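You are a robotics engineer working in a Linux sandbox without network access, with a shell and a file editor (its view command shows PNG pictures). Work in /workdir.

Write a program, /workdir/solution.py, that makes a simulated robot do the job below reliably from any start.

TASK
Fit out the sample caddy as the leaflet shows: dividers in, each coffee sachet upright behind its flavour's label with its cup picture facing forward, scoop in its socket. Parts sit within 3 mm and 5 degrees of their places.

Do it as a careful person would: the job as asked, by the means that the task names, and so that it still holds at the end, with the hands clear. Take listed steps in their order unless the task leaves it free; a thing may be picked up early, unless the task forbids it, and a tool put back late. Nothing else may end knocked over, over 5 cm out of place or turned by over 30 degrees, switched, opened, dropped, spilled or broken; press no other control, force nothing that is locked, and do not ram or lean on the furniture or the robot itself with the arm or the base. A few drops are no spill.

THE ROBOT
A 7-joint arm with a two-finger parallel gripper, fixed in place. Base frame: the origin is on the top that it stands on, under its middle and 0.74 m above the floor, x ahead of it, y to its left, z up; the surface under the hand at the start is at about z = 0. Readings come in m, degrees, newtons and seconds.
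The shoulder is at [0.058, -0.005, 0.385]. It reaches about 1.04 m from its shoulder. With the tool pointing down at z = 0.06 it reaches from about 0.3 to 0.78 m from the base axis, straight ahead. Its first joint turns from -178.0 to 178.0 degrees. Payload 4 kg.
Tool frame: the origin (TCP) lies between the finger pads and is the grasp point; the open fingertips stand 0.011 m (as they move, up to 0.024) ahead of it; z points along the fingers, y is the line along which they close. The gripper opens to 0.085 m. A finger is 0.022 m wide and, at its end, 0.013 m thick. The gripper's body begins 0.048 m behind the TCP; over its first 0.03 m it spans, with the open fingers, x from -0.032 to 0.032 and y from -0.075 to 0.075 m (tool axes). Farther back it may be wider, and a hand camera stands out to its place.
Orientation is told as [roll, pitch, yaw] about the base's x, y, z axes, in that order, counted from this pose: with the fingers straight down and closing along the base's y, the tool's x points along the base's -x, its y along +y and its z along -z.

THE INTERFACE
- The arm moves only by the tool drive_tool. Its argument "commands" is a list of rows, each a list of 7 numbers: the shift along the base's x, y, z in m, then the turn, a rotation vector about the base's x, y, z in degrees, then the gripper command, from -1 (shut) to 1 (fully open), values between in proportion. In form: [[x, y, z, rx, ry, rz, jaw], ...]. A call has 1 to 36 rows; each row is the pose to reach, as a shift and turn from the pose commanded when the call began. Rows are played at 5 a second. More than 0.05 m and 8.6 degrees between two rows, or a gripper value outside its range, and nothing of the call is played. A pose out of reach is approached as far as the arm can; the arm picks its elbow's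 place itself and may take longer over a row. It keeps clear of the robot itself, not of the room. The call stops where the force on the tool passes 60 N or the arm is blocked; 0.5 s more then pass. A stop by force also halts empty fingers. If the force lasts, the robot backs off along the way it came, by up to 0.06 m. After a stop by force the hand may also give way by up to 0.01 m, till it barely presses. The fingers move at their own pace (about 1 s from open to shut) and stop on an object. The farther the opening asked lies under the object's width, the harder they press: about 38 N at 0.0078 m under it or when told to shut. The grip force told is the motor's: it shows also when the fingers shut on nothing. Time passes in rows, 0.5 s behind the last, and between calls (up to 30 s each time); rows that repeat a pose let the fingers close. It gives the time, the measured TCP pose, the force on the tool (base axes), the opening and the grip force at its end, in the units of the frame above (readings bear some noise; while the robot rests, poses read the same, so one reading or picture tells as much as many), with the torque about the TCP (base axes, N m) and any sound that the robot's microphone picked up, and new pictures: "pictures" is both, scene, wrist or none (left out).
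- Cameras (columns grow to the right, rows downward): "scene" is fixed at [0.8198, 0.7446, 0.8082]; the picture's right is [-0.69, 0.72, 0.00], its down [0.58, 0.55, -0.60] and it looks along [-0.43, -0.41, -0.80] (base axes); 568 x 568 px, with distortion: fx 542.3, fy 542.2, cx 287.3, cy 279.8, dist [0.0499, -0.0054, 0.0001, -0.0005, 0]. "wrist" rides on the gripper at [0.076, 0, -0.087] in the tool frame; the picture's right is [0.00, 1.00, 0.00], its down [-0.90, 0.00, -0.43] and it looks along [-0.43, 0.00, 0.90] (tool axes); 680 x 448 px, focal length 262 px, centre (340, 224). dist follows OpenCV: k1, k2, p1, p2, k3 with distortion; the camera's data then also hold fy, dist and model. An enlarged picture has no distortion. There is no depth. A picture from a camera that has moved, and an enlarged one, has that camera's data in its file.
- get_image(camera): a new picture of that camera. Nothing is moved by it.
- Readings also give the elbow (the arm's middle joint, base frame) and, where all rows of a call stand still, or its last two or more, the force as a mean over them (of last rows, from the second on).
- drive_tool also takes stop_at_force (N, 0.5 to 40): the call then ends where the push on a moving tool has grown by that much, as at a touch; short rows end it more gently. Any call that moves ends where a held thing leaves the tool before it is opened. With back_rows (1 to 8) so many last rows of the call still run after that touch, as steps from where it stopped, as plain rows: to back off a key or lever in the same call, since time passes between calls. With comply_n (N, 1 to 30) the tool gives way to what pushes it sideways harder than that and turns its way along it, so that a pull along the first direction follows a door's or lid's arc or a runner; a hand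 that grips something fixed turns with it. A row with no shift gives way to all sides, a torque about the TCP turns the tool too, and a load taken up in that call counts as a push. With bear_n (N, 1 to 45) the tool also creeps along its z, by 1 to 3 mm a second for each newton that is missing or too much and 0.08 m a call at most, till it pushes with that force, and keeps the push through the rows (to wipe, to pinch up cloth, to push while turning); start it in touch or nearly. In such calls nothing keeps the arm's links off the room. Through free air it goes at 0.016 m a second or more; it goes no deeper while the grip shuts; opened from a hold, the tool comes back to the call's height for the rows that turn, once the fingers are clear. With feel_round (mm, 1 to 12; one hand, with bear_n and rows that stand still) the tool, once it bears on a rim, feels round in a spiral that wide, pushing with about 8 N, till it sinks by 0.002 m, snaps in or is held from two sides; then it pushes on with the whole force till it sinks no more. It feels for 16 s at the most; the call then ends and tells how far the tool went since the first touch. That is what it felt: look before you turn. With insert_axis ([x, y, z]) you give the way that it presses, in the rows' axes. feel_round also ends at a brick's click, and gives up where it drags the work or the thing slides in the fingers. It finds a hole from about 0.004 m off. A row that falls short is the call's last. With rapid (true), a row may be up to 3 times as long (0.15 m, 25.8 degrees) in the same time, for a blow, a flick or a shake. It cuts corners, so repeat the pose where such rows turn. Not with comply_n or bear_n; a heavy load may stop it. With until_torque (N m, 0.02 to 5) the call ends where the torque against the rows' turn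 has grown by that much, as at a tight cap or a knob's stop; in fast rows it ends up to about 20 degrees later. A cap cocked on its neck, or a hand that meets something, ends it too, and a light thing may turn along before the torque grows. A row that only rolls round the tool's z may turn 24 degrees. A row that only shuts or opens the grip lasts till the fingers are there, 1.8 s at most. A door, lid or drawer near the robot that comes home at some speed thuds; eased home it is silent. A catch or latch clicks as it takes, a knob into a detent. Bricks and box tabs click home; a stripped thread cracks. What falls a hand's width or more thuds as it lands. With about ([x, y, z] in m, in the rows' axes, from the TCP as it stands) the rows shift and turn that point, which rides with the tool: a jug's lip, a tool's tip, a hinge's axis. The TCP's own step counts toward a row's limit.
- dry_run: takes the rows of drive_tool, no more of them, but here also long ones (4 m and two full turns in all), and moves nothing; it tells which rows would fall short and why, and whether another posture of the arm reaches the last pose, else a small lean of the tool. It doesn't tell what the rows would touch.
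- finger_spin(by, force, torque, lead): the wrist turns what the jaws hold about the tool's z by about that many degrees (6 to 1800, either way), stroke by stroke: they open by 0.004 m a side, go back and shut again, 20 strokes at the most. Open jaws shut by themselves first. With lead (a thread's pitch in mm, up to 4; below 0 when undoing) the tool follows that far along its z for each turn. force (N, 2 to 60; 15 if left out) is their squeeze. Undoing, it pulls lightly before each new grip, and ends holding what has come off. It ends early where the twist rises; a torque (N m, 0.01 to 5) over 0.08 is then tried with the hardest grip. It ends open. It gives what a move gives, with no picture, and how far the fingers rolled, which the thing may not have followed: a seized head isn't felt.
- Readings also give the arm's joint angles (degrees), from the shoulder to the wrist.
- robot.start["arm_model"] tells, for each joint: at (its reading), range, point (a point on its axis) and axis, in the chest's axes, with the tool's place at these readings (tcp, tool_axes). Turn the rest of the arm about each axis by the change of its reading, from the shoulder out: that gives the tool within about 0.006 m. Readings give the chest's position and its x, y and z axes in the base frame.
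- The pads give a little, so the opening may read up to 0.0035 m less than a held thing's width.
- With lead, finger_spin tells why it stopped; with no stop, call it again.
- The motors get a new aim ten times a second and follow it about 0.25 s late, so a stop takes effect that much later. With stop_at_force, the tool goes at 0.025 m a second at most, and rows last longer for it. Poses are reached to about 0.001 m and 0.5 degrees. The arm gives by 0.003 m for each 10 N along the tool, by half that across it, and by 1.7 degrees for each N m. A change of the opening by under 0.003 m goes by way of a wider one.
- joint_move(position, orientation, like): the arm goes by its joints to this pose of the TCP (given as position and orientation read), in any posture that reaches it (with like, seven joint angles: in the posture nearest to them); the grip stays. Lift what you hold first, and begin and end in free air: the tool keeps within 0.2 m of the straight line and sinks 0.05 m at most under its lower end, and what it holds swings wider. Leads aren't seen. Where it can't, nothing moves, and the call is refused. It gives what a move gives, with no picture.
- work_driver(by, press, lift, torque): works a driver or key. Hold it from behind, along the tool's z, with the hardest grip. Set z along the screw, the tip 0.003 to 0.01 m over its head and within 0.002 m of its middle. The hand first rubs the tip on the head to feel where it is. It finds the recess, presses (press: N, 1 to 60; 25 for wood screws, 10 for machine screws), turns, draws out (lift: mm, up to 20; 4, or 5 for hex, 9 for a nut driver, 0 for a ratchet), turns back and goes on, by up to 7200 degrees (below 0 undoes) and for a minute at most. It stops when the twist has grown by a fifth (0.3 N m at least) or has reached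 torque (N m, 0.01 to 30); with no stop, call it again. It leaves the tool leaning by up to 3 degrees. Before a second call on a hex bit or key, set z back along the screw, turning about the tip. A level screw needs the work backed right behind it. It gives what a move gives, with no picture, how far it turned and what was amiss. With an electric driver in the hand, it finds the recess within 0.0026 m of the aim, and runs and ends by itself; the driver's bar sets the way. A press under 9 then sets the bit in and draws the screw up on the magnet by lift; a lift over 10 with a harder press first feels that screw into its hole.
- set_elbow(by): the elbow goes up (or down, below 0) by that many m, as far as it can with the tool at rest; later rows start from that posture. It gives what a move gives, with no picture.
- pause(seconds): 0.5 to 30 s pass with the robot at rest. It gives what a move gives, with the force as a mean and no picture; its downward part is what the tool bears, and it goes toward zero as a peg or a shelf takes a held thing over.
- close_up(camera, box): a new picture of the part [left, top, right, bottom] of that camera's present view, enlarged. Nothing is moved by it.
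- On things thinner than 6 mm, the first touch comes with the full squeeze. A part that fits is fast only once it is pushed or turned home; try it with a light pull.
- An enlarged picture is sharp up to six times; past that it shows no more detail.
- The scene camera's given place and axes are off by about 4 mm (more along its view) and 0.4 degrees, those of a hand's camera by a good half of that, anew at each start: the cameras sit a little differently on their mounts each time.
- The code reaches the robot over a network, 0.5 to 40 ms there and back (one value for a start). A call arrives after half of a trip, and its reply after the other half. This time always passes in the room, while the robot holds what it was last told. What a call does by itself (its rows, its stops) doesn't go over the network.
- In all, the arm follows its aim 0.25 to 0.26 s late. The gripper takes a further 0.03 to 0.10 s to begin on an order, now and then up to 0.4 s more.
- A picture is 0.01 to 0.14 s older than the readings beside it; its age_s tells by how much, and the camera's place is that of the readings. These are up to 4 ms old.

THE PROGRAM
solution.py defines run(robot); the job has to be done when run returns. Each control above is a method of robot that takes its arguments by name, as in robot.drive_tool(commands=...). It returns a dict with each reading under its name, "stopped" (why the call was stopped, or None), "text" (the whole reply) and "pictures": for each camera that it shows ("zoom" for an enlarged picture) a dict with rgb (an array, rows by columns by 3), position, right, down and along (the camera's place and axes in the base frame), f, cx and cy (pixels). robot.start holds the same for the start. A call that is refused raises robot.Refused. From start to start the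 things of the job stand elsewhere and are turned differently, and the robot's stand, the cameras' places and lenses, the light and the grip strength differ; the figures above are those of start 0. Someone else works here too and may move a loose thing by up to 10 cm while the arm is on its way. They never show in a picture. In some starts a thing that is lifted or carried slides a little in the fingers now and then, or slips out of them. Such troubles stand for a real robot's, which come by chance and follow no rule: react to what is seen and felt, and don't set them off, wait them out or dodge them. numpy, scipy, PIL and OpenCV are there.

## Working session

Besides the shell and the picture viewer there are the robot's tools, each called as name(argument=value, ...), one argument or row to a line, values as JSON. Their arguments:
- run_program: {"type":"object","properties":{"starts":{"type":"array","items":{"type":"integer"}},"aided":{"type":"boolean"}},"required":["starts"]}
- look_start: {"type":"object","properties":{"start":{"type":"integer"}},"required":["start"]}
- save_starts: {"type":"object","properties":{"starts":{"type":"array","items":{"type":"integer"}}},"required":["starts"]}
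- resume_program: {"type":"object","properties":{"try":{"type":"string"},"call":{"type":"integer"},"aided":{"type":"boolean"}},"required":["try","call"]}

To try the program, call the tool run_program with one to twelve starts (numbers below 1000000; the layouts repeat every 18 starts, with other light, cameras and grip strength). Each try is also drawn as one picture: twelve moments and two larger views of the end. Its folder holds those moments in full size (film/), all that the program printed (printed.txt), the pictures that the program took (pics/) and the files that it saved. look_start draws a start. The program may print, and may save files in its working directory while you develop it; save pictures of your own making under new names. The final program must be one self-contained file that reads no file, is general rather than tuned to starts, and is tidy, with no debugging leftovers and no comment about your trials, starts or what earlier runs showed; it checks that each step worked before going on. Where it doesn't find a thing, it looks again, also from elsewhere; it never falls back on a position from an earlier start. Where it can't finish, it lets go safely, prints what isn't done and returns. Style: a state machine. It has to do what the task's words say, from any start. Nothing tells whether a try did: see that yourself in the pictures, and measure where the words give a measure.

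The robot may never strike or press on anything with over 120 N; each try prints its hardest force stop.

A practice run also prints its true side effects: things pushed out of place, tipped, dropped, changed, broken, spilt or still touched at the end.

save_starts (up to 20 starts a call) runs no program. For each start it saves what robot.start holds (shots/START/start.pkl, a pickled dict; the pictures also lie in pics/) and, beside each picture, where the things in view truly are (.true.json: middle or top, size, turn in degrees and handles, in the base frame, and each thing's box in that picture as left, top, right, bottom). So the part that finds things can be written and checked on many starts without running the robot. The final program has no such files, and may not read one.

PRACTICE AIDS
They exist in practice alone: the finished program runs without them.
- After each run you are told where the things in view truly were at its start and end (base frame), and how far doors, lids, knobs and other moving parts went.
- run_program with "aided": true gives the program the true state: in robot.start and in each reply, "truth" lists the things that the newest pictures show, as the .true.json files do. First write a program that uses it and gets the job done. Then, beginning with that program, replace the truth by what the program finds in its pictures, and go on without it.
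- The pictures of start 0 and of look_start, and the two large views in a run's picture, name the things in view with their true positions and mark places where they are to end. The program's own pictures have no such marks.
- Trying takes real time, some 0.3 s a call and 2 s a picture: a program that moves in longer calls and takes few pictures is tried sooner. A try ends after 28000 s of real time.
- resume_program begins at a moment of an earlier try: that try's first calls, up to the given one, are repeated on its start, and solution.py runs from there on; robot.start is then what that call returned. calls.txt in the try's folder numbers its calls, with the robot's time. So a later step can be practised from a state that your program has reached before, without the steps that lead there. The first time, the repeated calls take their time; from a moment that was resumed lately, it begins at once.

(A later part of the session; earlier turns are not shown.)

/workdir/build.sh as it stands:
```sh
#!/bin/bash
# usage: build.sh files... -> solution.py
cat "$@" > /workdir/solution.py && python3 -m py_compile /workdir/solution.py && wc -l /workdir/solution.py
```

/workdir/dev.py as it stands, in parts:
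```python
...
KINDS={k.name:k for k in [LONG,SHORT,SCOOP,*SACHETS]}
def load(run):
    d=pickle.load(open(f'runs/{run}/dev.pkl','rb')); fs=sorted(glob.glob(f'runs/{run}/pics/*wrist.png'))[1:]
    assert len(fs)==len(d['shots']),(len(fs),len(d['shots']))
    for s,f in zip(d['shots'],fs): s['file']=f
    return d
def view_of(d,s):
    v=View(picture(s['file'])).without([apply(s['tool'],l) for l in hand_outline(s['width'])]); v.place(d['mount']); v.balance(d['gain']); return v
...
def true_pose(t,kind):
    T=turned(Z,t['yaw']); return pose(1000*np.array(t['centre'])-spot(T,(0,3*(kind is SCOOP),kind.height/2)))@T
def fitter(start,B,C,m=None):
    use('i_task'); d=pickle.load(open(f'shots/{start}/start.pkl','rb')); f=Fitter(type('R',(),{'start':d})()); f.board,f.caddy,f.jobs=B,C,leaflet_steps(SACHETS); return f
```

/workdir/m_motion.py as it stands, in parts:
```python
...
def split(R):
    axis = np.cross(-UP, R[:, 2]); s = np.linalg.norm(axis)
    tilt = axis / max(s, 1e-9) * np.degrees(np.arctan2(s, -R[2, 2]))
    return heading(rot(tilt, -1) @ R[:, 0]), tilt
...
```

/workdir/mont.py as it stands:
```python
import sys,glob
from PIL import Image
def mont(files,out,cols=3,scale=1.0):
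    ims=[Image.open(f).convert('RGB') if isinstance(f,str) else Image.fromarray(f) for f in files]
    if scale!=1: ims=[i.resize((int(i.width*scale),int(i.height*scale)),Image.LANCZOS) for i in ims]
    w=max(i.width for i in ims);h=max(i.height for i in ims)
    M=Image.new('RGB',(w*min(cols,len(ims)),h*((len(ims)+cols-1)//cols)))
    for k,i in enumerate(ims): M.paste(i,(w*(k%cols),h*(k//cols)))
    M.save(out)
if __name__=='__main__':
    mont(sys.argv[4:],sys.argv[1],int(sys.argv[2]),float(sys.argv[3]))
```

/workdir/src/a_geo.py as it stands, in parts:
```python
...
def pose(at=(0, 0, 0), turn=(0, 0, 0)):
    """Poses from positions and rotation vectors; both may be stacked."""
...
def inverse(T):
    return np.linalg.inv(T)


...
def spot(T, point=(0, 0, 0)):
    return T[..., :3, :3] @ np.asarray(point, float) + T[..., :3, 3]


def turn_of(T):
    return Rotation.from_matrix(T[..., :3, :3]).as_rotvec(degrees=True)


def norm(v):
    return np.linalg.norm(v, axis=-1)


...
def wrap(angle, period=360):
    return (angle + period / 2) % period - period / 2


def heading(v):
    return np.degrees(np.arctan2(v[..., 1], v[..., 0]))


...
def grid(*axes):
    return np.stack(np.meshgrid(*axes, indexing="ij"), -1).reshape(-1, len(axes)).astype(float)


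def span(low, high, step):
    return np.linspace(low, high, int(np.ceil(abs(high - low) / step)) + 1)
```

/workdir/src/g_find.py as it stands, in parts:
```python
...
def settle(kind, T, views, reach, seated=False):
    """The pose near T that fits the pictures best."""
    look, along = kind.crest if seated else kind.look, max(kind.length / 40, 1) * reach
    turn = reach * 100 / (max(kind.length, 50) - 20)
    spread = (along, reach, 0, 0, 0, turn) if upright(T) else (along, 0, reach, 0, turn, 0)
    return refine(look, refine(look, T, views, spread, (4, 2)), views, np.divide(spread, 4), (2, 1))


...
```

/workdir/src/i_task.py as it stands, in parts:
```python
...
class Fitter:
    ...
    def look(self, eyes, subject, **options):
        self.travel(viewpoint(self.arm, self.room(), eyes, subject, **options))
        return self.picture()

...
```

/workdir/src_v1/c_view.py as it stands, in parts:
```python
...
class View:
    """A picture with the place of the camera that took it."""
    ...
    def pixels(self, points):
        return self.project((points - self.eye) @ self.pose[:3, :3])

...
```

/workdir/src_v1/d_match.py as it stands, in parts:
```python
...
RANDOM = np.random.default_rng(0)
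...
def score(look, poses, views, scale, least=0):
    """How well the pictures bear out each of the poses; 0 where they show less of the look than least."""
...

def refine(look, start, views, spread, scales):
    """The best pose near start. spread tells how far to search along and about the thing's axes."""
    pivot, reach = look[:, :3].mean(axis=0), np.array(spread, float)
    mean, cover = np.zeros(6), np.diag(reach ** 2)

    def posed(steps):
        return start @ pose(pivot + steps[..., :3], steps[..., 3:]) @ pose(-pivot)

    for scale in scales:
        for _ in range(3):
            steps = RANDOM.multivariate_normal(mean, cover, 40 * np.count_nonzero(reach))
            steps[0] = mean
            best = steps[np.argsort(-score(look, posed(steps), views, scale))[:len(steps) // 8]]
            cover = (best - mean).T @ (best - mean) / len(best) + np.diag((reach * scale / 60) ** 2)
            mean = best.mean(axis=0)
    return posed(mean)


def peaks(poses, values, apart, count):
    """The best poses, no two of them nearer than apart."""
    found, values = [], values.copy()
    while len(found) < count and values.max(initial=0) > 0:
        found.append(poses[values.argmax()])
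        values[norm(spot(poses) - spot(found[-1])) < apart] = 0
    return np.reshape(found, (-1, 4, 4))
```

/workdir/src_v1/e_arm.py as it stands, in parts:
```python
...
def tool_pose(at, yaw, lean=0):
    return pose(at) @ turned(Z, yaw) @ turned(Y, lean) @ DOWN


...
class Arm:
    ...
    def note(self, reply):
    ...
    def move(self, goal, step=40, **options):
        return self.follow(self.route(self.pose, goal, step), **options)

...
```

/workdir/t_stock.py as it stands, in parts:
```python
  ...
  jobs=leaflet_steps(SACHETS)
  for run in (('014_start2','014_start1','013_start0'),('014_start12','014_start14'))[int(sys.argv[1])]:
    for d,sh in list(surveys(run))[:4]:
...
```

run_program(
  starts=[38],
)

```text
start 38: the program ran to its end; ended at 133 s after 81 calls; force stops 0; side effects: none; picture: runs/017_start38/film.png
truly, at the start (base frame, m): long divider middle [0.295, 0.44, 0.036], turned 90.0 degrees; long divider middle [0.245, 0.44, 0.036], turned 90.0 degrees; short divider middle [0.43, 0.135, 0.036], turned -180.0 degrees; short divider middle [0.29, 0.135, 0.036], turned -180.0 degrees; medium roast sachet middle [0.25, 0.235, 0.058], turned 90.0 degrees; medium roast sachet middle [0.415, 0.655, 0.058], turned 90.0 degrees; medium roast sachet middle [0.415, 0.235, 0.058], turned -90.0 degrees; chocolate sachet middle [0.47, 0.235, 0.058], turned 90.0 degrees; chocolate sachet middle [0.36, 0.655, 0.058], turned -90.0 degrees; chocolate sachet middle [0.305, 0.235, 0.058], turned 90.0 degrees; vanilla nut sachet middle [0.36, 0.235, 0.058], turned 90.0 degrees; vanilla nut sachet middle [0.305, 0.655, 0.058], turned 90.0 degrees; vanilla nut sachet middle [0.47, 0.655, 0.058], turned 90.0 degrees; coffee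 scoop middle [0.407, 0.75, 0.063], turned 90.0 degrees; caddy leaflet middle [-0.002, 0.546, 0.133], turned 95.0 degrees; caddy board middle [0.36, 0.44, 0.019], turned 90.0 degrees
truly, at the end (base frame, m): long divider middle [0.295, 0.44, 0.036], turned 90.0 degrees; long divider middle [0.245, 0.44, 0.036], turned 90.0 degrees; short divider middle [0.43, 0.135, 0.036], turned -180.0 degrees; short divider middle [0.29, 0.135, 0.036], turned -180.0 degrees; medium roast sachet middle [0.25, 0.235, 0.058], turned 90.0 degrees; medium roast sachet middle [0.415, 0.655, 0.058], turned 90.0 degrees; medium roast sachet middle [0.415, 0.235, 0.058], turned -90.0 degrees; chocolate sachet middle [0.47, 0.235, 0.058], turned 90.0 degrees; chocolate sachet middle [0.36, 0.655, 0.058], turned -90.0 degrees; chocolate sachet middle [0.305, 0.235, 0.058], turned 90.0 degrees; vanilla nut sachet middle [0.36, 0.235, 0.058], turned 90.0 degrees; vanilla nut sachet middle [0.305, 0.655, 0.058], turned 90.0 degrees; vanilla nut sachet middle [0.47, 0.655, 0.058], turned 90.0 degrees; coffee scoop middle [0.407, 0.75, 0.063], turned 90.0 degrees; caddy board middle [0.36, 0.44, 0.019], turned 90.0 degrees; sample caddy middle [0.435, 0.451, 0.034], turned 90.0 degrees
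```

```bash
cd /workdir && cat runs/017_start38/log.txt
```

```text
arrive [0.4  0.97 0.1 ]a0.22
 wait [0.18 0.97 0.3 ]a0.30 [0.18 0.97 0.2 ]a0.30
 fix [-1.05 -0.56 -1.1 ]a0.47 [ 0.68 -0.13  0.7 ]a0.30 [0.3  0.15 0.2 ]a0.32 [ 0.35 -0.   -0.7 ]a0.32
 down aimed [-0.08 -0.7   0.6 ]a0.10 [-0.87  0.6   0.2 ]a0.20 [ 0.13 -0.9  -0.2 ]a0.20 [ 0.27  0.55 -0.6 ]a0.36 [ 0.68 -0.83 -0.4 ]a0.41
 down blind [-0.85 -1.37  0.1 ]a0.36 [-0.83 -1.17  0.4 ]a0.45 [ 0.57 -2.57 -0.2 ]a0.45 [-0.25 -1.57  0.  ]a0.36 [-0.53 -2.17 -0.7 ]a0.45
arrive [ 0.14  1.   -1.1 ]a0.12
 wait [ 0.34  0.7  -0.9 ]a0.12 [ 0.34  0.7  -1.  ]a0.12
 fix [-0.36  0.1   0.2 ]a0.12 [-0.26  0.1   0.  ]a0.12 [ 0.43 -0.41 -0.79]a0.45 [ 0.07 -0.5   0.5 ]a0.44
 down aimed [ 0.13  0.51 -0.11]a0.45 [ 0.44 -0.2   0.1 ]a0.12 [-0.86  1.1  -0.1 ]a0.12 [ 0.93 -1.11 -0.29]a0.45 [-0.68  0.1   0.  ]a0.20
 down blind [ 0.22 -0.8   0.6 ]a0.10 [-0.88 -1.    0.2 ]a0.10 [-0.08 -1.3  -0.1 ]a0.10 [ 0.42 -1.6  -0.1 ]a0.10 [ 0.12 -2.    0.5 ]a0.10
arrive [ 0.56 -1.92 -0.64]a0.22
 wait [ 0.41 -1.66 -0.74]a0.22 [ 0.41 -1.66 -0.74]a0.22
 fix [-0.44  1.08  0.56]a0.22 [ 0.67 -0.12 -0.94]a0.30 [-0.45 -0.23 -0.25]a0.45 [ 0.01  0.24 -0.04]a0.22
 down aimed [-0.53  0.08  0.46]a0.30 [ 0.06 -0.12  0.26]a0.22 [-0.09 -0.36  0.46]a0.22 [ 0.64  0.46 -0.1 ]a0.28 [ 1.07 -0.62 -0.14]a0.30
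 down blind [ 0.42 -1.32  1.2 ]a0.25 [ 0.12 -0.62 -0.9 ]a0.25 [-0.08 -0.12  0.4 ]a0.25 [-0.18 -1.12 -0.9 ]a0.25 [-0.08 -0.82  1.1 ]a0.25
arrive [-0.61  2.24  1.4 ]a0.40
 wait [-0.41  2.01  1.7 ]a0.30 [-0.41  2.01  1.6 ]a0.30
 fix [ 0.88 -0.79  0.  ]a0.30 [0.29 0.21 0.  ]a0.30 [-0.65  0.63 -0.2 ]a0.33 [-0.19 -0.34 -0.2 ]a0.20
 down aimed [-0.32 -0.52 -0.2 ]a0.21 [0.29 0.14 0.2 ]a0.20 [0.02 0.19 0.4 ]a0.30 [-0.25  0.17 -0.9 ]a0.33 [0.24 0.34 0.6 ]a0.24
 down blind [0.22 0.29 0.6 ]a0.30 [ 0.72 -0.01 -0.1 ]a0.30 [ 0.02 -0.51 -0.8 ]a0.30 [-0.28  0.09 -0.3 ]a0.30 [-1.08 -0.11 -0.1 ]a0.30
```

```bash
cd /workdir && cat > ex9.py <<'E'

def run(robot):
    np.set_printoptions(suppress=True, precision=1, linewidth=250)
    log=open('log.txt','w'); arm=Arm(robot); arm.opening=0
    T=tool_pose((430,430,300),90,0); arm.move(T); cmd=np.zeros(3)
    def go(*shifts,**k):
        nonlocal cmd
        r=robot.drive_tool(commands=[[*(np.array(s)/1000).tolist(),0,0,0,-1] for s in shifts],pictures='none',**k); arm.note(r); cmd=cmd+shifts[-1]
        return str(arm.at-spot(T)-cmd)
    print('updown',*[go((0,0,s),(0,0,s)) for s in (-10,10)*4],file=log)
    print('return in call',*[go((0,0,10),(0,0,0),(0,0,0)) for s in range(6)],file=log)
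    print('tiny .1',*[go((.1,0,0),(.1,0,0)) for s in range(10)],file=log)
    print('tiny .01',*[go((.01,0,0),(.01,0,0)) for s in range(6)],file=log)
    print('.3',*[go((0,.3,0),(0,.3,0)) for s in range(10)],file=log)
    print('z 1',*[go((0,0,-1),(0,0,-1)) for s in range(10)],file=log)
    print('z 5 long rest',*[go(*[(0,0,-5)]*8) for s in range(8)],file=log)
    print('z 5 one row',*[go((0,0,5)) for s in range(8)],file=log)
    print('z 5 force',*[go((0,0,-2.5),(0,0,-5),(0,0,-5),stop_at_force=3) for s in range(8)],file=log)
    print('z 5 comply',*[go((0,0,2.5),(0,0,5),(0,0,5),comply_n=5) for s in range(8)],file=log)
    print(robot.drive_tool(commands=[[0,0,0.001,0,0,0,-1]])['text'],file=log)
E
./build.sh src/[a-e]_*.py ex9.py
```

```text
442 /workdir/solution.py
```

run_program(
  starts=[38],
)

```text
start 38: the program ran to its end; ended at 93 s after 84 calls; force stops 0; side effects: none; picture: runs/018_start38/film.png
truly, at the start (base frame, m): long divider middle [0.295, 0.44, 0.036], turned 90.0 degrees; long divider middle [0.245, 0.44, 0.036], turned 90.0 degrees; short divider middle [0.43, 0.135, 0.036], turned -180.0 degrees; short divider middle [0.29, 0.135, 0.036], turned -180.0 degrees; medium roast sachet middle [0.25, 0.235, 0.058], turned 90.0 degrees; medium roast sachet middle [0.415, 0.655, 0.058], turned 90.0 degrees; medium roast sachet middle [0.415, 0.235, 0.058], turned -90.0 degrees; chocolate sachet middle [0.47, 0.235, 0.058], turned 90.0 degrees; chocolate sachet middle [0.36, 0.655, 0.058], turned -90.0 degrees; chocolate sachet middle [0.305, 0.235, 0.058], turned 90.0 degrees; vanilla nut sachet middle [0.36, 0.235, 0.058], turned 90.0 degrees; vanilla nut sachet middle [0.305, 0.655, 0.058], turned 90.0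 degrees; vanilla nut sachet middle [0.47, 0.655, 0.058], turned 90.0 degrees; coffee scoop middle [0.407, 0.75, 0.063], turned 90.0 degrees; caddy leaflet middle [-0.002, 0.546, 0.133], turned 95.0 degrees; caddy board middle [0.36, 0.44, 0.019], turned 90.0 degrees
truly, at the end (base frame, m): long divider middle [0.295, 0.44, 0.036], turned 90.0 degrees; long divider middle [0.245, 0.44, 0.036], turned 90.0 degrees; short divider middle [0.43, 0.135, 0.036], turned -180.0 degrees; short divider middle [0.29, 0.135, 0.036], turned -180.0 degrees; medium roast sachet middle [0.25, 0.235, 0.058], turned 90.0 degrees; medium roast sachet middle [0.415, 0.655, 0.058], turned 90.0 degrees; medium roast sachet middle [0.415, 0.235, 0.058], turned -90.0 degrees; chocolate sachet middle [0.47, 0.235, 0.058], turned 90.0 degrees; chocolate sachet middle [0.36, 0.655, 0.058], turned -90.0 degrees; chocolate sachet middle [0.305, 0.235, 0.058], turned 90.0 degrees; vanilla nut sachet middle [0.36, 0.235, 0.058], turned 90.0 degrees; vanilla nut sachet middle [0.305, 0.655, 0.058], turned 90.0 degrees; vanilla nut sachet middle [0.47, 0.655, 0.058], turned 90.0 degrees; coffee scoop middle [0.407, 0.75, 0.063], turned 90.0 degrees; sample caddy middle [0.435, 0.451, 0.034], turned 90.0 degrees; caddy board middle [0.36, 0.44, 0.019], turned 90.0 degrees
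```

```bash
cd /workdir && cat runs/018_start38/log.txt
```

```text
updown [ 0.1  1.3 -0.4] [-1.  -0.2 -0.2] [-0.6 -0.8  0.3] [ 0.1 -0.3 -0.3] [ 0.4 -0.2  0.1] [ 1.1  0.4 -0.3] [ 0.5 -0.2  0.7] [ 1.4  0.5 -0.2]
return in call [-0.1  0.2 -0.6] [-0.1 -0.1  0.3] [ 0.2 -1.  -0.6] [-0.1 -0.5 -0.1] [ 0.2 -0.1  0. ] [ 0.  -0.2  0.1]
tiny .1 [-0.1 -0.2  0.2] [-0.2 -0.2  0.2] [-0.3 -0.2  0.2] [-0.4 -0.2  0.2] [-0.5 -0.2  0.2] [-0.3  0.2 -0.9] [-0.3  0.1 -0.7] [ 0.2 -0.6  0.1] [ 0.2 -0.6  0.3] [-0.8  0.4 -0.8]
tiny .01 [-0.7  0.4 -0.6] [-0.7  0.4 -0.7] [-0.7  0.3 -0.7] [-0.7  0.4 -0.7] [-0.7  0.4 -0.7] [-0.8  0.4 -0.7]
.3 [-0.7 -0.1  0.2] [-0.8 -0.4  0.1] [ 0.1 -0.   0.2] [ 0.1 -0.3  0.3] [-0.8  0.4  0.4] [ 0.   0.6 -0.8] [-0.1  0.3 -0.6] [-0.1  0.  -0.7] [-0.8  0.5  0.5] [-0.8  0.2  0.4]
z 1 [-0.8  0.   0.3] [-0.9  0.1  0.1] [-0.5  0.7  0. ] [-0.4  0.8 -0.1] [-0.4  0.6 -0.4] [-0.6  0.4 -0.6] [ 0.7  0.5 -0.7] [0.6 0.6 0.5] [-0.4  0.9 -0.1] [ 0.6 -0.2 -0.4]
z 5 long rest [ 0.5  0.1 -0.3] [ 0.7  0.2 -0.3] [ 0.2 -0.2 -0.6] [-0.3  0.8 -0.6] [ 0.3 -0.2 -0.2] [ 0.2  0.6 -0.1] [0.3 0.8 0.9] [-0.8  1.1  0.3]
z 5 one row [-0.2  0.3 -0.2] [ 0.6 -0.5 -0.8] [-0.7 -0.2 -1.3] [-0.6 -0.5 -0.9] [-0.7 -0.4 -0.8] [-0.3 -0.2 -0.4] [-0.4 -0.3 -0.6] [ 0.3  0.2 -0.5]
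z 5 force [-0.1  0.1 -0.9] [0.2 0.5 0. ] [-0.2  0.  -0.3] [ 0.1 -0.2  0.2] [-0.8 -0.5 -0.7] [-0.1  0.3 -0.5] [ 0.2  0.2 -0.2] [-0.6 -0.4  0.4]
z 5 comply [-0.4 -0.2  0.6] [-0.4 -0.1  0.2] [-0.7 -0.4  0. ] [-0.4  0.1 -0.3] [-0.5  0.4 -0.2] [-0.4  0.2  0.6] [-0.6  0.2  0.4] [-1.  -0.2 -0.2]
time: 93.3
position: [0.4312, 0.4334, 0.291]
orientation: [0.0, 0.0, -89.9]
force: [0.4, -0.8, -0.4]
torque: [-0.03, -0.01, 0.01]
width: 0.0
finger_force: 29.4
joint angles: [55.8, 40.7, 12.6, 69.1, -8.6, 71.1, 46.8]
elbow: [0.2203, 0.2233, 0.7029]
joints allow a turn about the tool's z of: [250.0, -160.0]
chest position: [-0.0001, 0.0, 0.3847]
chest axes: [[1.0, 0.0, 0.0], [0.0, 1.0, 0.0], [0.0, 0.0, 1.0]]
```

```bash
cd /workdir && cat > ex9.py <<'E'

def run(robot):
    import pickle
    arm=Arm(robot); arm.opening=0; out=[]
    T=tool_pose((430,430,300),90,0); arm.move(T); T=tool_pose((430,430,110),90,0); arm.move(T); cmd=np.zeros(3)
    def go(*shifts,**k):
        nonlocal cmd
        r=robot.drive_tool(commands=[[*(np.array(s)/1000).tolist(),0,0,0,-1] for s in shifts],pictures='none',**k); arm.note(r); cmd=cmd+shifts[-1]
        r=robot.get_image(camera='wrist'); p=r['pictures']['wrist']; out.append((cmd,arm.pose,p,r.get('position')))
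    for s in range(10): go((0,0,10),(0,0,0),(0,0,0))
    for s in range(8): go((.1,0,0),(.1,0,0))
    for s in range(6): go((0,.3,0),(0,.3,0))
    pickle.dump(out,open('out.pkl','wb'))
E
./build.sh src/[a-e]_*.py ex9.py
cat > /tmp/a.py <<'E'
exec(open('dev.py').read())
out=pickle.load(open('runs/019_start38/out.pkl','rb'))
ref=cv2.cvtColor(out[0][2]['rgb'],cv2.COLOR_RGB2GRAY); m=np.zeros_like(ref); m[20:230,200:480]=1
pts=cv2.goodFeaturesToTrack(ref,60,0.03,8,mask=m); v0=View(out[0][2])
for cmd,T,p,pos in out:
    g=cv2.cvtColor(p['rgb'],cv2.COLOR_RGB2GRAY); q,st,_=cv2.calcOpticalFlowPyrLK(ref,g,pts,None,winSize=(15,15))
    d=np.median((q-pts)[:,0],axis=0); v=View(p); P=np.array([[435,470,30.]]); told=np.ravel(v.pixels(P)[:2])-np.ravel(v0.pixels(P)[:2])
    print('cmd',cmd[:2],'read',spot(T)-spot(out[0][1]),'cam',v.eye-v0.eye,'px told',told,'px seen',d)
E
```

```text
435 /workdir/solution.py
```

run_program(
  starts=[38],
)

```text
start 38: the program ran to its end; ended at 31 s after 50 calls; force stops 0; side effects: none; picture: runs/019_start38/film.png
truly, at the start (base frame, m): long divider middle [0.295, 0.44, 0.036], turned 90.0 degrees; long divider middle [0.245, 0.44, 0.036], turned 90.0 degrees; short divider middle [0.43, 0.135, 0.036], turned -180.0 degrees; short divider middle [0.29, 0.135, 0.036], turned -180.0 degrees; medium roast sachet middle [0.25, 0.235, 0.058], turned 90.0 degrees; medium roast sachet middle [0.415, 0.655, 0.058], turned 90.0 degrees; medium roast sachet middle [0.415, 0.235, 0.058], turned -90.0 degrees; chocolate sachet middle [0.47, 0.235, 0.058], turned 90.0 degrees; chocolate sachet middle [0.36, 0.655, 0.058], turned -90.0 degrees; chocolate sachet middle [0.305, 0.235, 0.058], turned 90.0 degrees; vanilla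 nut sachet middle [0.36, 0.235, 0.058], turned 90.0 degrees; vanilla nut sachet middle [0.305, 0.655, 0.058], turned 90.0 degrees; vanilla nut sachet middle [0.47, 0.655, 0.058], turned 90.0 degrees; coffee scoop middle [0.407, 0.75, 0.063], turned 90.0 degrees; caddy leaflet middle [-0.002, 0.546, 0.133], turned 95.0 degrees; caddy board middle [0.36, 0.44, 0.019], turned 90.0 degrees
truly, at the end (base frame, m): long divider middle [0.295, 0.44, 0.036], turned 90.0 degrees; long divider middle [0.245, 0.44, 0.036], turned 90.0 degrees; short divider middle [0.43, 0.135, 0.036], turned -180.0 degrees; short divider middle [0.29, 0.135, 0.036], turned -180.0 degrees; medium roast sachet middle [0.25, 0.235, 0.058], turned 90.0 degrees; medium roast sachet middle [0.415, 0.655, 0.058], turned 90.0 degrees; medium roast sachet middle [0.415, 0.235, 0.058], turned -90.0 degrees; chocolate sachet middle [0.47, 0.235, 0.058], turned 90.0 degrees; chocolate sachet middle [0.36, 0.655, 0.058], turned -90.0 degrees; chocolate sachet middle [0.305, 0.235, 0.058], turned 90.0 degrees; vanilla nut sachet middle [0.36, 0.235, 0.058], turned 90.0 degrees; vanilla nut sachet middle [0.305, 0.655, 0.058], turned 90.0 degrees; vanilla nut sachet middle [0.47, 0.655, 0.058], turned 90.0 degrees; coffee scoop middle [0.407, 0.75, 0.063], turned 90.0 degrees; sample caddy middle [0.435, 0.451, 0.034], turned 90.0 degrees; caddy board middle [0.36, 0.44, 0.019], turned 90.0 degrees
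```

```bash
cd /workdir && python3 /tmp/a.py
```

```text
cmd [0. 0.] read [0. 0. 0.] cam [0. 0. 0.] px told [0. 0.] px seen [0. 0.]
cmd [0. 0.] read [ 0.5 -0.4  0.3] cam [ 0.5 -0.4  0.2] px told [-0.8  -0.74] px seen [-0.91 -1.51]
cmd [0. 0.] read [ 0.8 -0.3 -0.2] cam [ 1.  -0.3 -0.6] px told [-1.53 -0.36] px seen [-1.93  1.55]
cmd [0. 0.] read [0.9 0.  0.3] cam [1.2 0.1 0.2] px told [-1.94  0.06] px seen [-2.59  5.5 ]
cmd [0. 0.] read [ 1.9  0.8 -0.3] cam [ 1.9  1.  -0.5] px told [-2.99  1.6 ] px seen [-3.2  -1.29]
cmd [0. 0.] read [ 2.  -0.4  0.1] cam [ 2.  -0.1 -0.2] px told [-3.05 -0.22] px seen [-3.94 -2.63]
cmd [0. 0.] read [ 2.1  0.  -0.1] cam [ 2.1  0.3 -0.3] px told [-3.28  0.51] px seen [ -2.64 -33.24]
cmd [0. 0.] read [ 1.3  0.1 -0.9] cam [ 1.6  0.  -0.8] px told [-2.54  0.2 ] px seen [-2.99  4.67]
cmd [0. 0.] read [ 0.9 -0.3 -1.1] cam [ 1.3 -0.3 -1.1] px told [-1.99 -0.26] px seen [-2.08  0.49]
cmd [0. 0.] read [ 2.3 -0.5 -0.4] cam [ 2.4 -0.4 -0.7] px told [-3.83 -0.43] px seen [-3.93 -5.32]
cmd [0.1 0. ] read [ 2.3 -0.6 -0.5] cam [ 2.3 -0.4 -0.8] px told [-3.69 -0.42] px seen [-4.03 -0.05]
cmd [0.2 0. ] read [ 2.3 -0.6 -0.5] cam [ 2.3 -0.4 -0.8] px told [-3.69 -0.42] px seen [-3.95 -3.48]
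cmd [0.3 0. ] read [ 2.3 -0.6 -0.5] cam [ 2.3 -0.4 -0.8] px told [-3.69 -0.42] px seen [-3.97 -2.21]
cmd [0.4 0. ] read [ 1.5  0.2 -0.6] cam [ 1.5  0.3 -0.6] px told [-2.41  0.67] px seen [-2.97  0.14]
cmd [0.5 0. ] read [ 1.6  0.1 -0.6] cam [ 1.5  0.3 -0.6] px told [-2.4   0.67] px seen [-3.04  3.77]
cmd [0.6 0. ] read [ 1.5  0.1 -0.6] cam [ 1.5  0.3 -0.6] px told [-2.4   0.67] px seen [-2.72 -4.83]
cmd [0.7 0. ] read [ 1.5  0.1 -0.6] cam [ 1.5  0.3 -0.6] px told [-2.39  0.67] px seen [-3.    0.43]
cmd [0.8 0. ] read [ 2.  -0.6 -0.4] cam [ 2.2 -0.5 -0.9] px told [-3.53 -0.59] px seen [-4.03 -0.44]
cmd [0.8 0.3] read [ 2.7  0.1 -0.7] cam [ 3.   0.  -0.9] px told [-4.71  0.23] px seen [-5.92  1.65]
cmd [0.8 0.6] read [ 2.7  0.1 -0.5] cam [ 3.   0.  -0.7] px told [-4.74  0.2 ] px seen [-6.13  2.64]
cmd [0.8 0.9] read [ 2.2  0.9 -0.6] cam [ 2.2  0.9 -0.8] px told [-3.53  1.7 ] px seen [-3.78 -9.1 ]
cmd [0.8 1.2] read [ 2.2  0.8 -0.6] cam [ 2.2  0.9 -0.8] px told [-3.52  1.7 ] px seen [-4.01  0.39]
cmd [0.8 1.5] read [ 1.5  1.7 -0.5] cam [ 1.5  1.4 -0.7] px told [-2.44  2.48] px seen [-3.14  0.11]
cmd [0.8 1.8] read [ 1.5  1.7 -0.6] cam [ 1.4  1.5 -0.7] px told [-2.31  2.61] px seen [-3.12  4.41]
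```

```bash
cd /workdir && cat > /tmp/a.py <<'E'
exec(open('dev.py').read())
def polish(look,T,views,spread):
    pivot=look[:,:3].mean(axis=0)
    for axis in [*np.flatnonzero(spread)]*2:
        steps=np.outer(span(-1,1,0.05),np.eye(6)[axis]*spread[axis])
        poses=T@pose(pivot+steps[:,:3],steps[:,3:])@pose(-pivot)
        values=score(look,poses,views,1.5)
        w=np.maximum(values-(values.max()-0.3*np.ptp(values)),0)+1e-12
        s=w@steps/w.sum(); T=T@pose(pivot+s[:3],s[3:])@pose(-pivot)
    return T
res={}
for rn in ['016_start38','016_start40','016_start39','016_start42','015_start5','015_start11','014_start1','014_start12','014_start14']:
    try: d=load(rn)
    except Exception as e: print(rn,e); continue
    rows=[]
    for s in d['shots']:
        if s['state']=='AIM' and s['job']<13:
            k=KINDS[s['part'][0]]; v=view_of(d,s); T=settle(k,s['part'][1],[v],2)
            t=min([t for t in s['truth'] if k.name in t['name']],key=lambda t:norm(1000*np.array(t['centre'])-spot(T,(0,0,k.height/2))))
            P=true_pose(t,k); turn=100/(max(k.length,50)-20)
            T2=polish(k.look,T,[v],(2.5,1.5,0,0,0,1.5*turn))
            B=d['board'][:3,:3]
            rows.append((k.name[:3] if k not in SACHETS else 'sac',[*((spot(P)-spot(T))@B)[:2],wrap(heading(P[:3,0])-heading(T[:3,0]),180),*((spot(P)-spot(T2))@B)[:2],wrap(heading(P[:3,0])-heading(T2[:3,0]),180)]))
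    m=np.median([r for k,r in rows if k=='sac'],axis=0); m[[2,5]]=0
    print(rn,m,*[np.array(r)-m for k,r in rows if k=='lon'])
    for k,r in rows: res.setdefault(k,[]).append(np.array(r)-m)
for k,r in res.items(): print(k,len(r),'mean',np.mean(r,0),'sd',np.std(r,0))
E
python3 /tmp/a.py
```

```text
016_start38 [-0.59  0.4   0.   -0.58  0.39  0.  ] [ 1.3   0.03 -0.26  0.19  0.4  -0.1 ] [-0.83  0.39  0.25 -0.27  0.51 -0.01]
016_start40 [-0.72  0.41  0.   -0.67  0.41  0.  ] [-0.12  0.66  0.13  0.39  0.37  0.09] [-1.08 -0.03 -0.02  0.09  0.05  0.02]
016_start39 [ 0.85 -0.94  0.    0.92 -0.93  0.  ] [-1.2   0.47 -0.21  0.1   0.53 -0.08] [ 0.67  0.5   0.02  0.38  0.46 -0.03]
016_start42 [ 0.1  -1.03  0.    0.13 -1.01  0.  ] [ 0.48  0.62  0.18 -0.11  0.53  0.03] [ 0.06  0.51 -0.2  -0.02  0.34  0.02]
015_start5 [0.01 0.51 0.   0.05 0.48 0.  ] [1.42 0.65 0.25 0.23 0.53 0.09] [-0.77  0.33 -0.06 -0.01  0.23  0.02]
015_start11 [ 0.22 -0.35  0.    0.13 -0.3   0.  ] [-0.89 -0.61  0.19 -0.02 -0.55 -0.03] [-0.3  -0.59 -0.15  0.22 -0.62 -0.11]
014_start1 [-0.33 -0.27  0.   -0.47 -0.12  0.  ] [-0.84 -0.64  0.08  0.27 -0.52  0.05] [-0.6  -0.07 -0.02  0.06 -0.32  0.02]
014_start12 [0.48 0.37 0.   0.44 0.41 0.  ] [-1.28  0.71 -0.18 -0.36  0.74 -0.13] [ 0.38  0.06  0.13 -0.1   0.14 -0.05] [ 0.24  0.27 -0.12 -0.12  0.46 -0.02]
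014_start14 [-0.56 -0.57  0.   -0.46 -0.6   0.  ] [ 0.38 -0.29 -0.06  0.09 -0.1   0.01] [-1.41  0.33 -0.12  0.01  0.08 -0.  ]
lon 19 mean [-0.23  0.17 -0.01  0.05  0.17 -0.01] sd [0.83 0.43 0.16 0.19 0.4  0.06]
sho 18 mean [ 0.12 -0.19  0.21  0.16 -0.25  0.19] sd [0.35 0.25 0.33 0.38 0.21 0.24]
sac 84 mean [-0.01 -0.01 -0.02 -0.02 -0.02 -0.03] sd [0.35 0.34 0.16 0.3  0.3  0.11]
```

```bash
cd /workdir && python3 - <<'E'
s=open('src/d_match.py').read()
a=s.index('def refine('); b=s.index('def peaks(')
s=s[:a]+'''def displaced(look, T, steps):
    """Poses shifted along and turned about the thing's own axes, which pass through the middle of its look."""
    pivot = look[:, :3].mean(axis=0)
    return T @ pose(pivot + steps[..., :3], steps[..., 3:]) @ pose(-pivot)


def refine(look, start, views, spread, scales):
    """The best pose near start. spread tells how far to search along and about the thing's axes."""
    reach = np.array(spread, float)
    mean, cover = np.zeros(6), np.diag(reach ** 2)
    for scale in scales:
        for _ in range(3):
            steps = RANDOM.multivariate_normal(mean, cover, 40 * np.count_nonzero(reach))
            steps[0] = mean
            best = steps[np.argsort(-score(look, displaced(look, start, steps), views, scale))[:len(steps) // 8]]
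            cover = (best - mean).T @ (best - mean) / len(best) + np.diag((reach * scale / 60) ** 2)
            mean = best.mean(axis=0)
    return displaced(look, start, mean)


def polish(look, T, views, spread):
    """Move the pose to the middle of the score's peak, one axis at a time."""
    for reach in [*np.diag(spread)[np.flatnonzero(spread)]] * 2:
        steps = np.outer(span(-1, 1, 0.06), reach)
        values = score(look, displaced(look, T, steps), views, 1.5)
        weights = np.maximum(values - values.max() + 0.3 * np.ptp(values), 0) + 1e-12
        T = displaced(look, T, weights @ steps / weights.sum())
    return T


'''+s[b:]
open('src/d_match.py','w').write(s)
E
cat > /tmp/a.py <<'E'
exec(open('dev.py').read())
res={}
for rn in ['016_start38','016_start40','016_start39','016_start42','015_start5','015_start11','014_start1','014_start12','014_start14']:
    d=load(rn); st=int(rn.split('start')[1]); f=fitter(st%18,d['board'],d['caddy']); f.mount=d['mount']
    rows=[]
    for s in d['shots']:
        if s['state']=='CHECK':
            for j,dn in zip(f.jobs,s['done']): j.done=dn
            j=f.jobs[s['job']]; k=j.kind; v=view_of(d,s); seat=d['caddy']@j.seat
            t=min([t for t in s['truth'] if k.name in t['name']],key=lambda t:norm(1000*np.array(t['centre'])-spot(seat,(0,0,k.height/2))))
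            P=true_pose(t,k); turn=100/(max(k.length,50)-20)
            near=seat@pose(grid(span(-4,4,1),span(-4,4,.6),[0])); T=near[score(k.crest,near,[v],1.5).argmax()]
            T2=polish(k.crest,T,[v],(2.5,1.5,0,0,0,1.5*turn*(1+3*(k is SCOOP))))
            B=d['caddy'][:3,:3]
            rows.append((k.name[:3],[*((spot(P)-spot(seat))@B)[:2],*((spot(P)-spot(T2))@B)[:2],wrap(heading(P[:3,0])-heading(T2[:3,0]),180)]))
    m=np.median([r for k,r in rows if k in('med','van','cho')],axis=0); m[4]=0; m[:2]=m[2:4]
    print(rn,m)
    for k,r in rows: res.setdefault(k,[]).append(np.array(r)-m)
for k,r in res.items(): print(k,len(r),'mean',np.mean(r,0),'sd',np.std(r,0),'max',np.abs(r).max(0))
E
python3 /tmp/a.py
```

```text
016_start38 [-0.3   0.44 -0.3   0.44  0.  ]
016_start40 [-1.13  0.64 -1.13  0.64  0.  ]
016_start39 [ 0.76 -0.98  0.76 -0.98  0.  ]
016_start42 [ 0.25 -1.08  0.25 -1.08  0.  ]
015_start5 [0.17 0.3  0.17 0.3  0.  ]
015_start11 [ 0.54 -0.19  0.54 -0.19  0.  ]
014_start1 [-0.43 -0.5  -0.43 -0.5   0.  ]
014_start12 [0.26 0.64 0.26 0.64 0.  ]
014_start14 [-0.48 -0.62 -0.48 -0.62  0.  ]
lon 24 mean [-0.11  0.39  1.04  0.34  0.02] sd [0.72 0.65 4.39 0.42 0.11] max [1.27 1.55 5.47 0.96 0.24]
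sho 24 mean [ 0.1   0.27 -0.13  0.39  0.26] sd [0.56 0.77 0.87 3.98 1.83] max [1.02 1.57 1.92 9.22 4.51]
med 36 mean [ 0.06  0.41  0.   -0.1   0.25] sd [0.93 1.14 0.83 0.36 0.4 ] max [2.73 2.11 2.9  0.94 1.8 ]
cho 36 mean [ 0.17  0.48  0.26  0.14 -0.02] sd [0.93 1.37 0.64 0.34 0.36] max [2.32 3.55 2.11 0.73 1.16]
van 36 mean [ 0.1   0.47 -0.11  0.05 -0.21] sd [0.62 1.2  1.24 0.34 0.55] max [1.73 2.5  4.29 0.92 2.  ]
sco 12 mean [ 0.31  1.19  0.48 -1.36  3.6 ] sd [0.5  0.55 2.25 0.94 1.64] max [1.31 2.46 7.78 4.24 5.69]
```

```bash
cd /workdir && cat > ex9.py <<'E'

def run(robot):
    np.set_printoptions(suppress=True, precision=1, linewidth=250)
    log=open('log.txt','w'); arm=Arm(robot); arm.opening=0
    for T in (tool_pose((430,430,300),90,0),tool_pose((330,430,300),170.3,15)):
        arm.move(T); cmd=np.eye(4)
        def go(*turns,shift=(0,0,0),**k):
            nonlocal cmd
            r=robot.drive_tool(commands=[[*(np.array(shift)/1000).tolist(),*s,-1] for s in turns],pictures='none',**k); arm.note(r); cmd=pose(turn=turns[-1])@cmd
            return str(turn_of(arm.pose@inverse(cmd@T)))
        print('yaw .1',*[go((0,0,.1),(0,0,.1)) for s in range(12)],file=log)
        print('roll .1',*[go((.1,0,0),(.1,0,0)) for s in range(12)],file=log)
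        print('return',*[go((2,2,2),(0,0,0),(0,0,0)) for s in range(5)],file=log)
        print('return-',*[go((-2,-2,-2),(0,0,0),(0,0,0)) for s in range(5)],file=log)
        print('yaw .1 by way',*[go((2,2,2),(0,0,.1),(0,0,.1)) for s in range(8)],file=log)
        print('yaw .1 shift',*[go((0,0,.1),(0,0,.1),shift=(0,0,-5)) for s in range(8)],file=log)
E
./build.sh src/[a-e]_*.py ex9.py
```

```text
450 /workdir/solution.py
```

run_program(
  starts=[38],
)

```text
start 38: the program ran to its end; ended at 108 s after 102 calls; force stops 0; side effects: none; picture: runs/020_start38/film.png
truly, at the start (base frame, m): long divider middle [0.295, 0.44, 0.036], turned 90.0 degrees; long divider middle [0.245, 0.44, 0.036], turned 90.0 degrees; short divider middle [0.43, 0.135, 0.036], turned -180.0 degrees; short divider middle [0.29, 0.135, 0.036], turned -180.0 degrees; medium roast sachet middle [0.25, 0.235, 0.058], turned 90.0 degrees; medium roast sachet middle [0.415, 0.655, 0.058], turned 90.0 degrees; medium roast sachet middle [0.415, 0.235, 0.058], turned -90.0 degrees; chocolate sachet middle [0.47, 0.235, 0.058], turned 90.0 degrees; chocolate sachet middle [0.36, 0.655, 0.058], turned -90.0 degrees; chocolate sachet middle [0.305, 0.235, 0.058], turned 90.0 degrees; vanilla nut sachet middle [0.36, 0.235, 0.058], turned 90.0 degrees; vanilla nut sachet middle [0.305, 0.655, 0.058], turned 90.0 degrees; vanilla nut sachet middle [0.47, 0.655, 0.058], turned 90.0 degrees; coffee scoop middle [0.407, 0.75, 0.063], turned 90.0 degrees; caddy leaflet middle [-0.002, 0.546, 0.133], turned 95.0 degrees; caddy board middle [0.36, 0.44, 0.019], turned 90.0 degrees
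truly, at the end (base frame, m): long divider middle [0.295, 0.44, 0.036], turned 90.0 degrees; long divider middle [0.245, 0.44, 0.036], turned 90.0 degrees; short divider middle [0.43, 0.135, 0.036], turned -180.0 degrees; short divider middle [0.29, 0.135, 0.036], turned -180.0 degrees; medium roast sachet middle [0.25, 0.235, 0.058], turned 90.0 degrees; medium roast sachet middle [0.415, 0.655, 0.058], turned 90.0 degrees; medium roast sachet middle [0.415, 0.235, 0.058], turned -90.0 degrees; chocolate sachet middle [0.47, 0.235, 0.058], turned 90.0 degrees; chocolate sachet middle [0.36, 0.655, 0.058], turned -90.0 degrees; chocolate sachet middle [0.305, 0.235, 0.058], turned 90.0 degrees; vanilla nut sachet middle [0.36, 0.235, 0.058], turned 90.0 degrees; vanilla nut sachet middle [0.305, 0.655, 0.058], turned 90.0 degrees; vanilla nut sachet middle [0.47, 0.655, 0.058], turned 90.0 degrees; coffee scoop middle [0.407, 0.75, 0.063], turned 90.0 degrees; sample caddy middle [0.435, 0.451, 0.034], turned 90.0 degrees; caddy board middle [0.36, 0.44, 0.019], turned 90.0 degrees
```

```bash
cd /workdir && cat runs/020_start38/log.txt
```

```text
yaw .1 [-0.  -0.  -0.1] [ 0.1  0.  -0.2] [0.1 0.  0.2] [0.1 0.  0.1] [0.1 0.  0. ] [ 0.1  0.  -0.1] [ 0.1  0.  -0.2] [ 0.1 -0.1  0.2] [0.1 0.  0.1] [ 0.1 -0.1 -0. ] [ 0.1  0.  -0.1] [ 0.1  0.  -0.2]
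roll .1 [-0.   0.  -0.2] [-0.1  0.  -0.2] [-0.2  0.  -0.2] [-0.3  0.  -0.2] [-0.   0.  -0.2] [-0.1  0.  -0.2] [-0.2  0.  -0.2] [-0.3  0.  -0.2] [-0.   0.1 -0.2] [-0.1  0.  -0.2] [-0.2  0.  -0.2] [-0.3  0.  -0.2]
return [ 0.  -0.1 -0.1] [ 0.2  0.1 -0.1] [-0.   0.   0.1] [-0.   0.1  0.1] [-0.2  0.   0.1]
return- [-0.3 -0.1 -0.2] [-0.2  0.  -0.1] [-0.1  0.1 -0.1] [-0.   0.2  0. ] [-0.2  0.1  0.1]
yaw .1 by way [-0.1  0.2  0.2] [-0.  0.  0.] [0.1 0.1 0.1] [-0.1 -0.1  0.3] [0.1 0.1 0. ] [-0.2 -0.1  0.2] [-0.2 -0.1 -0.1] [0.1 0.1 0. ]
yaw .1 shift [ 0.1  0.2 -0.1] [ 0.1  0.2 -0.2] [-0.   0.2  0.1] [-0.   0.2  0. ] [-0.   0.2  0. ] [ 0.1  0.2 -0.2] [-0.   0.2 -0.3] [0.1 0.2 0.1]
yaw .1 [ 0.3 -0.1 -0.1] [ 0.3 -0.1 -0.2] [ 0.3 -0.1 -0.3] [ 0.3 -0.1  0.1] [ 0.3 -0.1 -0. ] [ 0.3 -0.1 -0.1] [ 0.3 -0.1 -0.2] [ 0.3 -0.1 -0.3] [ 0.3 -0.1  0.1] [ 0.3 -0.1 -0. ] [ 0.3 -0.1 -0.1] [ 0.3 -0.1 -0.2]
roll .1 [ 0.2 -0.1 -0.2] [ 0.1 -0.1 -0.2] [-0.  -0.1 -0.2] [-0.1 -0.1 -0.2] [ 0.2 -0.2 -0.2] [ 0.1 -0.2 -0.2] [-0.  -0.2 -0.2] [-0.1 -0.2 -0.2] [ 0.2 -0.2 -0.1] [ 0.1 -0.2 -0.2] [-0.  -0.2 -0.2] [-0.1 -0.2 -0.2]
return [ 0.1  0.  -0.1] [-0.1 -0.2  0.1] [ 0.2 -0.  -0. ] [ 0.2 -0.1  0.2] [ 0.1 -0.2  0.1]
return- [ 0.2 -0.1  0.2] [ 0.1 -0.2 -0.1] [ 0.2 -0.2 -0.2] [ 0.2 -0.1 -0. ] [ 0.1 -0.4 -0.2]
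yaw .1 by way [ 0.4 -0.2 -0.2] [ 0.2 -0.2 -0. ] [ 0.2 -0.3  0.1] [ 0.2 -0.3 -0. ] [ 0.6 -0.1  0.1] [ 0.4 -0.2 -0.2] [ 0.4 -0.2 -0.1] [ 0.2 -0.2  0.1]
yaw .1 shift [ 0.2 -0.2 -0. ] [ 0.2 -0.2 -0.1] [ 0.2 -0.2 -0.2] [ 0.2 -0.2 -0.3] [ 0.2 -0.2  0.1] [ 0.2 -0.2 -0. ] [ 0.2 -0.2 -0.1] [ 0.2 -0.2 -0.2]
```

save_starts(
  starts=[53,1000,1001,1002,1003,1004,1005,1006,1007,1008,1009,1010,1011,1012,1013,1014,1015,1016,1017,1018],
)

```text
shots/53: start.pkl, pics/000_scene.true.json, pics/000_wrist.true.json
shots/1000: start.pkl, pics/000_scene.true.json, pics/000_wrist.true.json
shots/1001: start.pkl, pics/000_scene.true.json, pics/000_wrist.true.json
shots/1002: start.pkl, pics/000_scene.true.json, pics/000_wrist.true.json
shots/1003: start.pkl, pics/000_scene.true.json, pics/000_wrist.true.json
shots/1004: start.pkl, pics/000_scene.true.json, pics/000_wrist.true.json
shots/1005: start.pkl, pics/000_scene.true.json, pics/000_wrist.true.json
shots/1006: start.pkl, pics/000_scene.true.json, pics/000_wrist.true.json
shots/1007: start.pkl, pics/000_scene.true.json, pics/000_wrist.true.json
shots/1008: start.pkl, pics/000_scene.true.json, pics/000_wrist.true.json
shots/1009: start.pkl, pics/000_scene.true.json, pics/000_wrist.true.json
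shots/1010: start.pkl, pics/000_scene.true.json, pics/000_wrist.true.json
shots/1011: start.pkl, pics/000_scene.true.json, pics/000_wrist.true.json
shots/1012: start.pkl, pics/000_scene.true.json, pics/000_wrist.true.json
shots/1013: start.pkl, pics/000_scene.true.json, pics/000_wrist.true.json
shots/1014: start.pkl, pics/000_scene.true.json, pics/000_wrist.true.json
shots/1015: start.pkl, pics/000_scene.true.json, pics/000_wrist.true.json
shots/1016: start.pkl, pics/000_scene.true.json, pics/000_wrist.true.json
shots/1017: start.pkl, pics/000_scene.true.json, pics/000_wrist.true.json
shots/1018: start.pkl, pics/000_scene.true.json, pics/000_wrist.true.json
```

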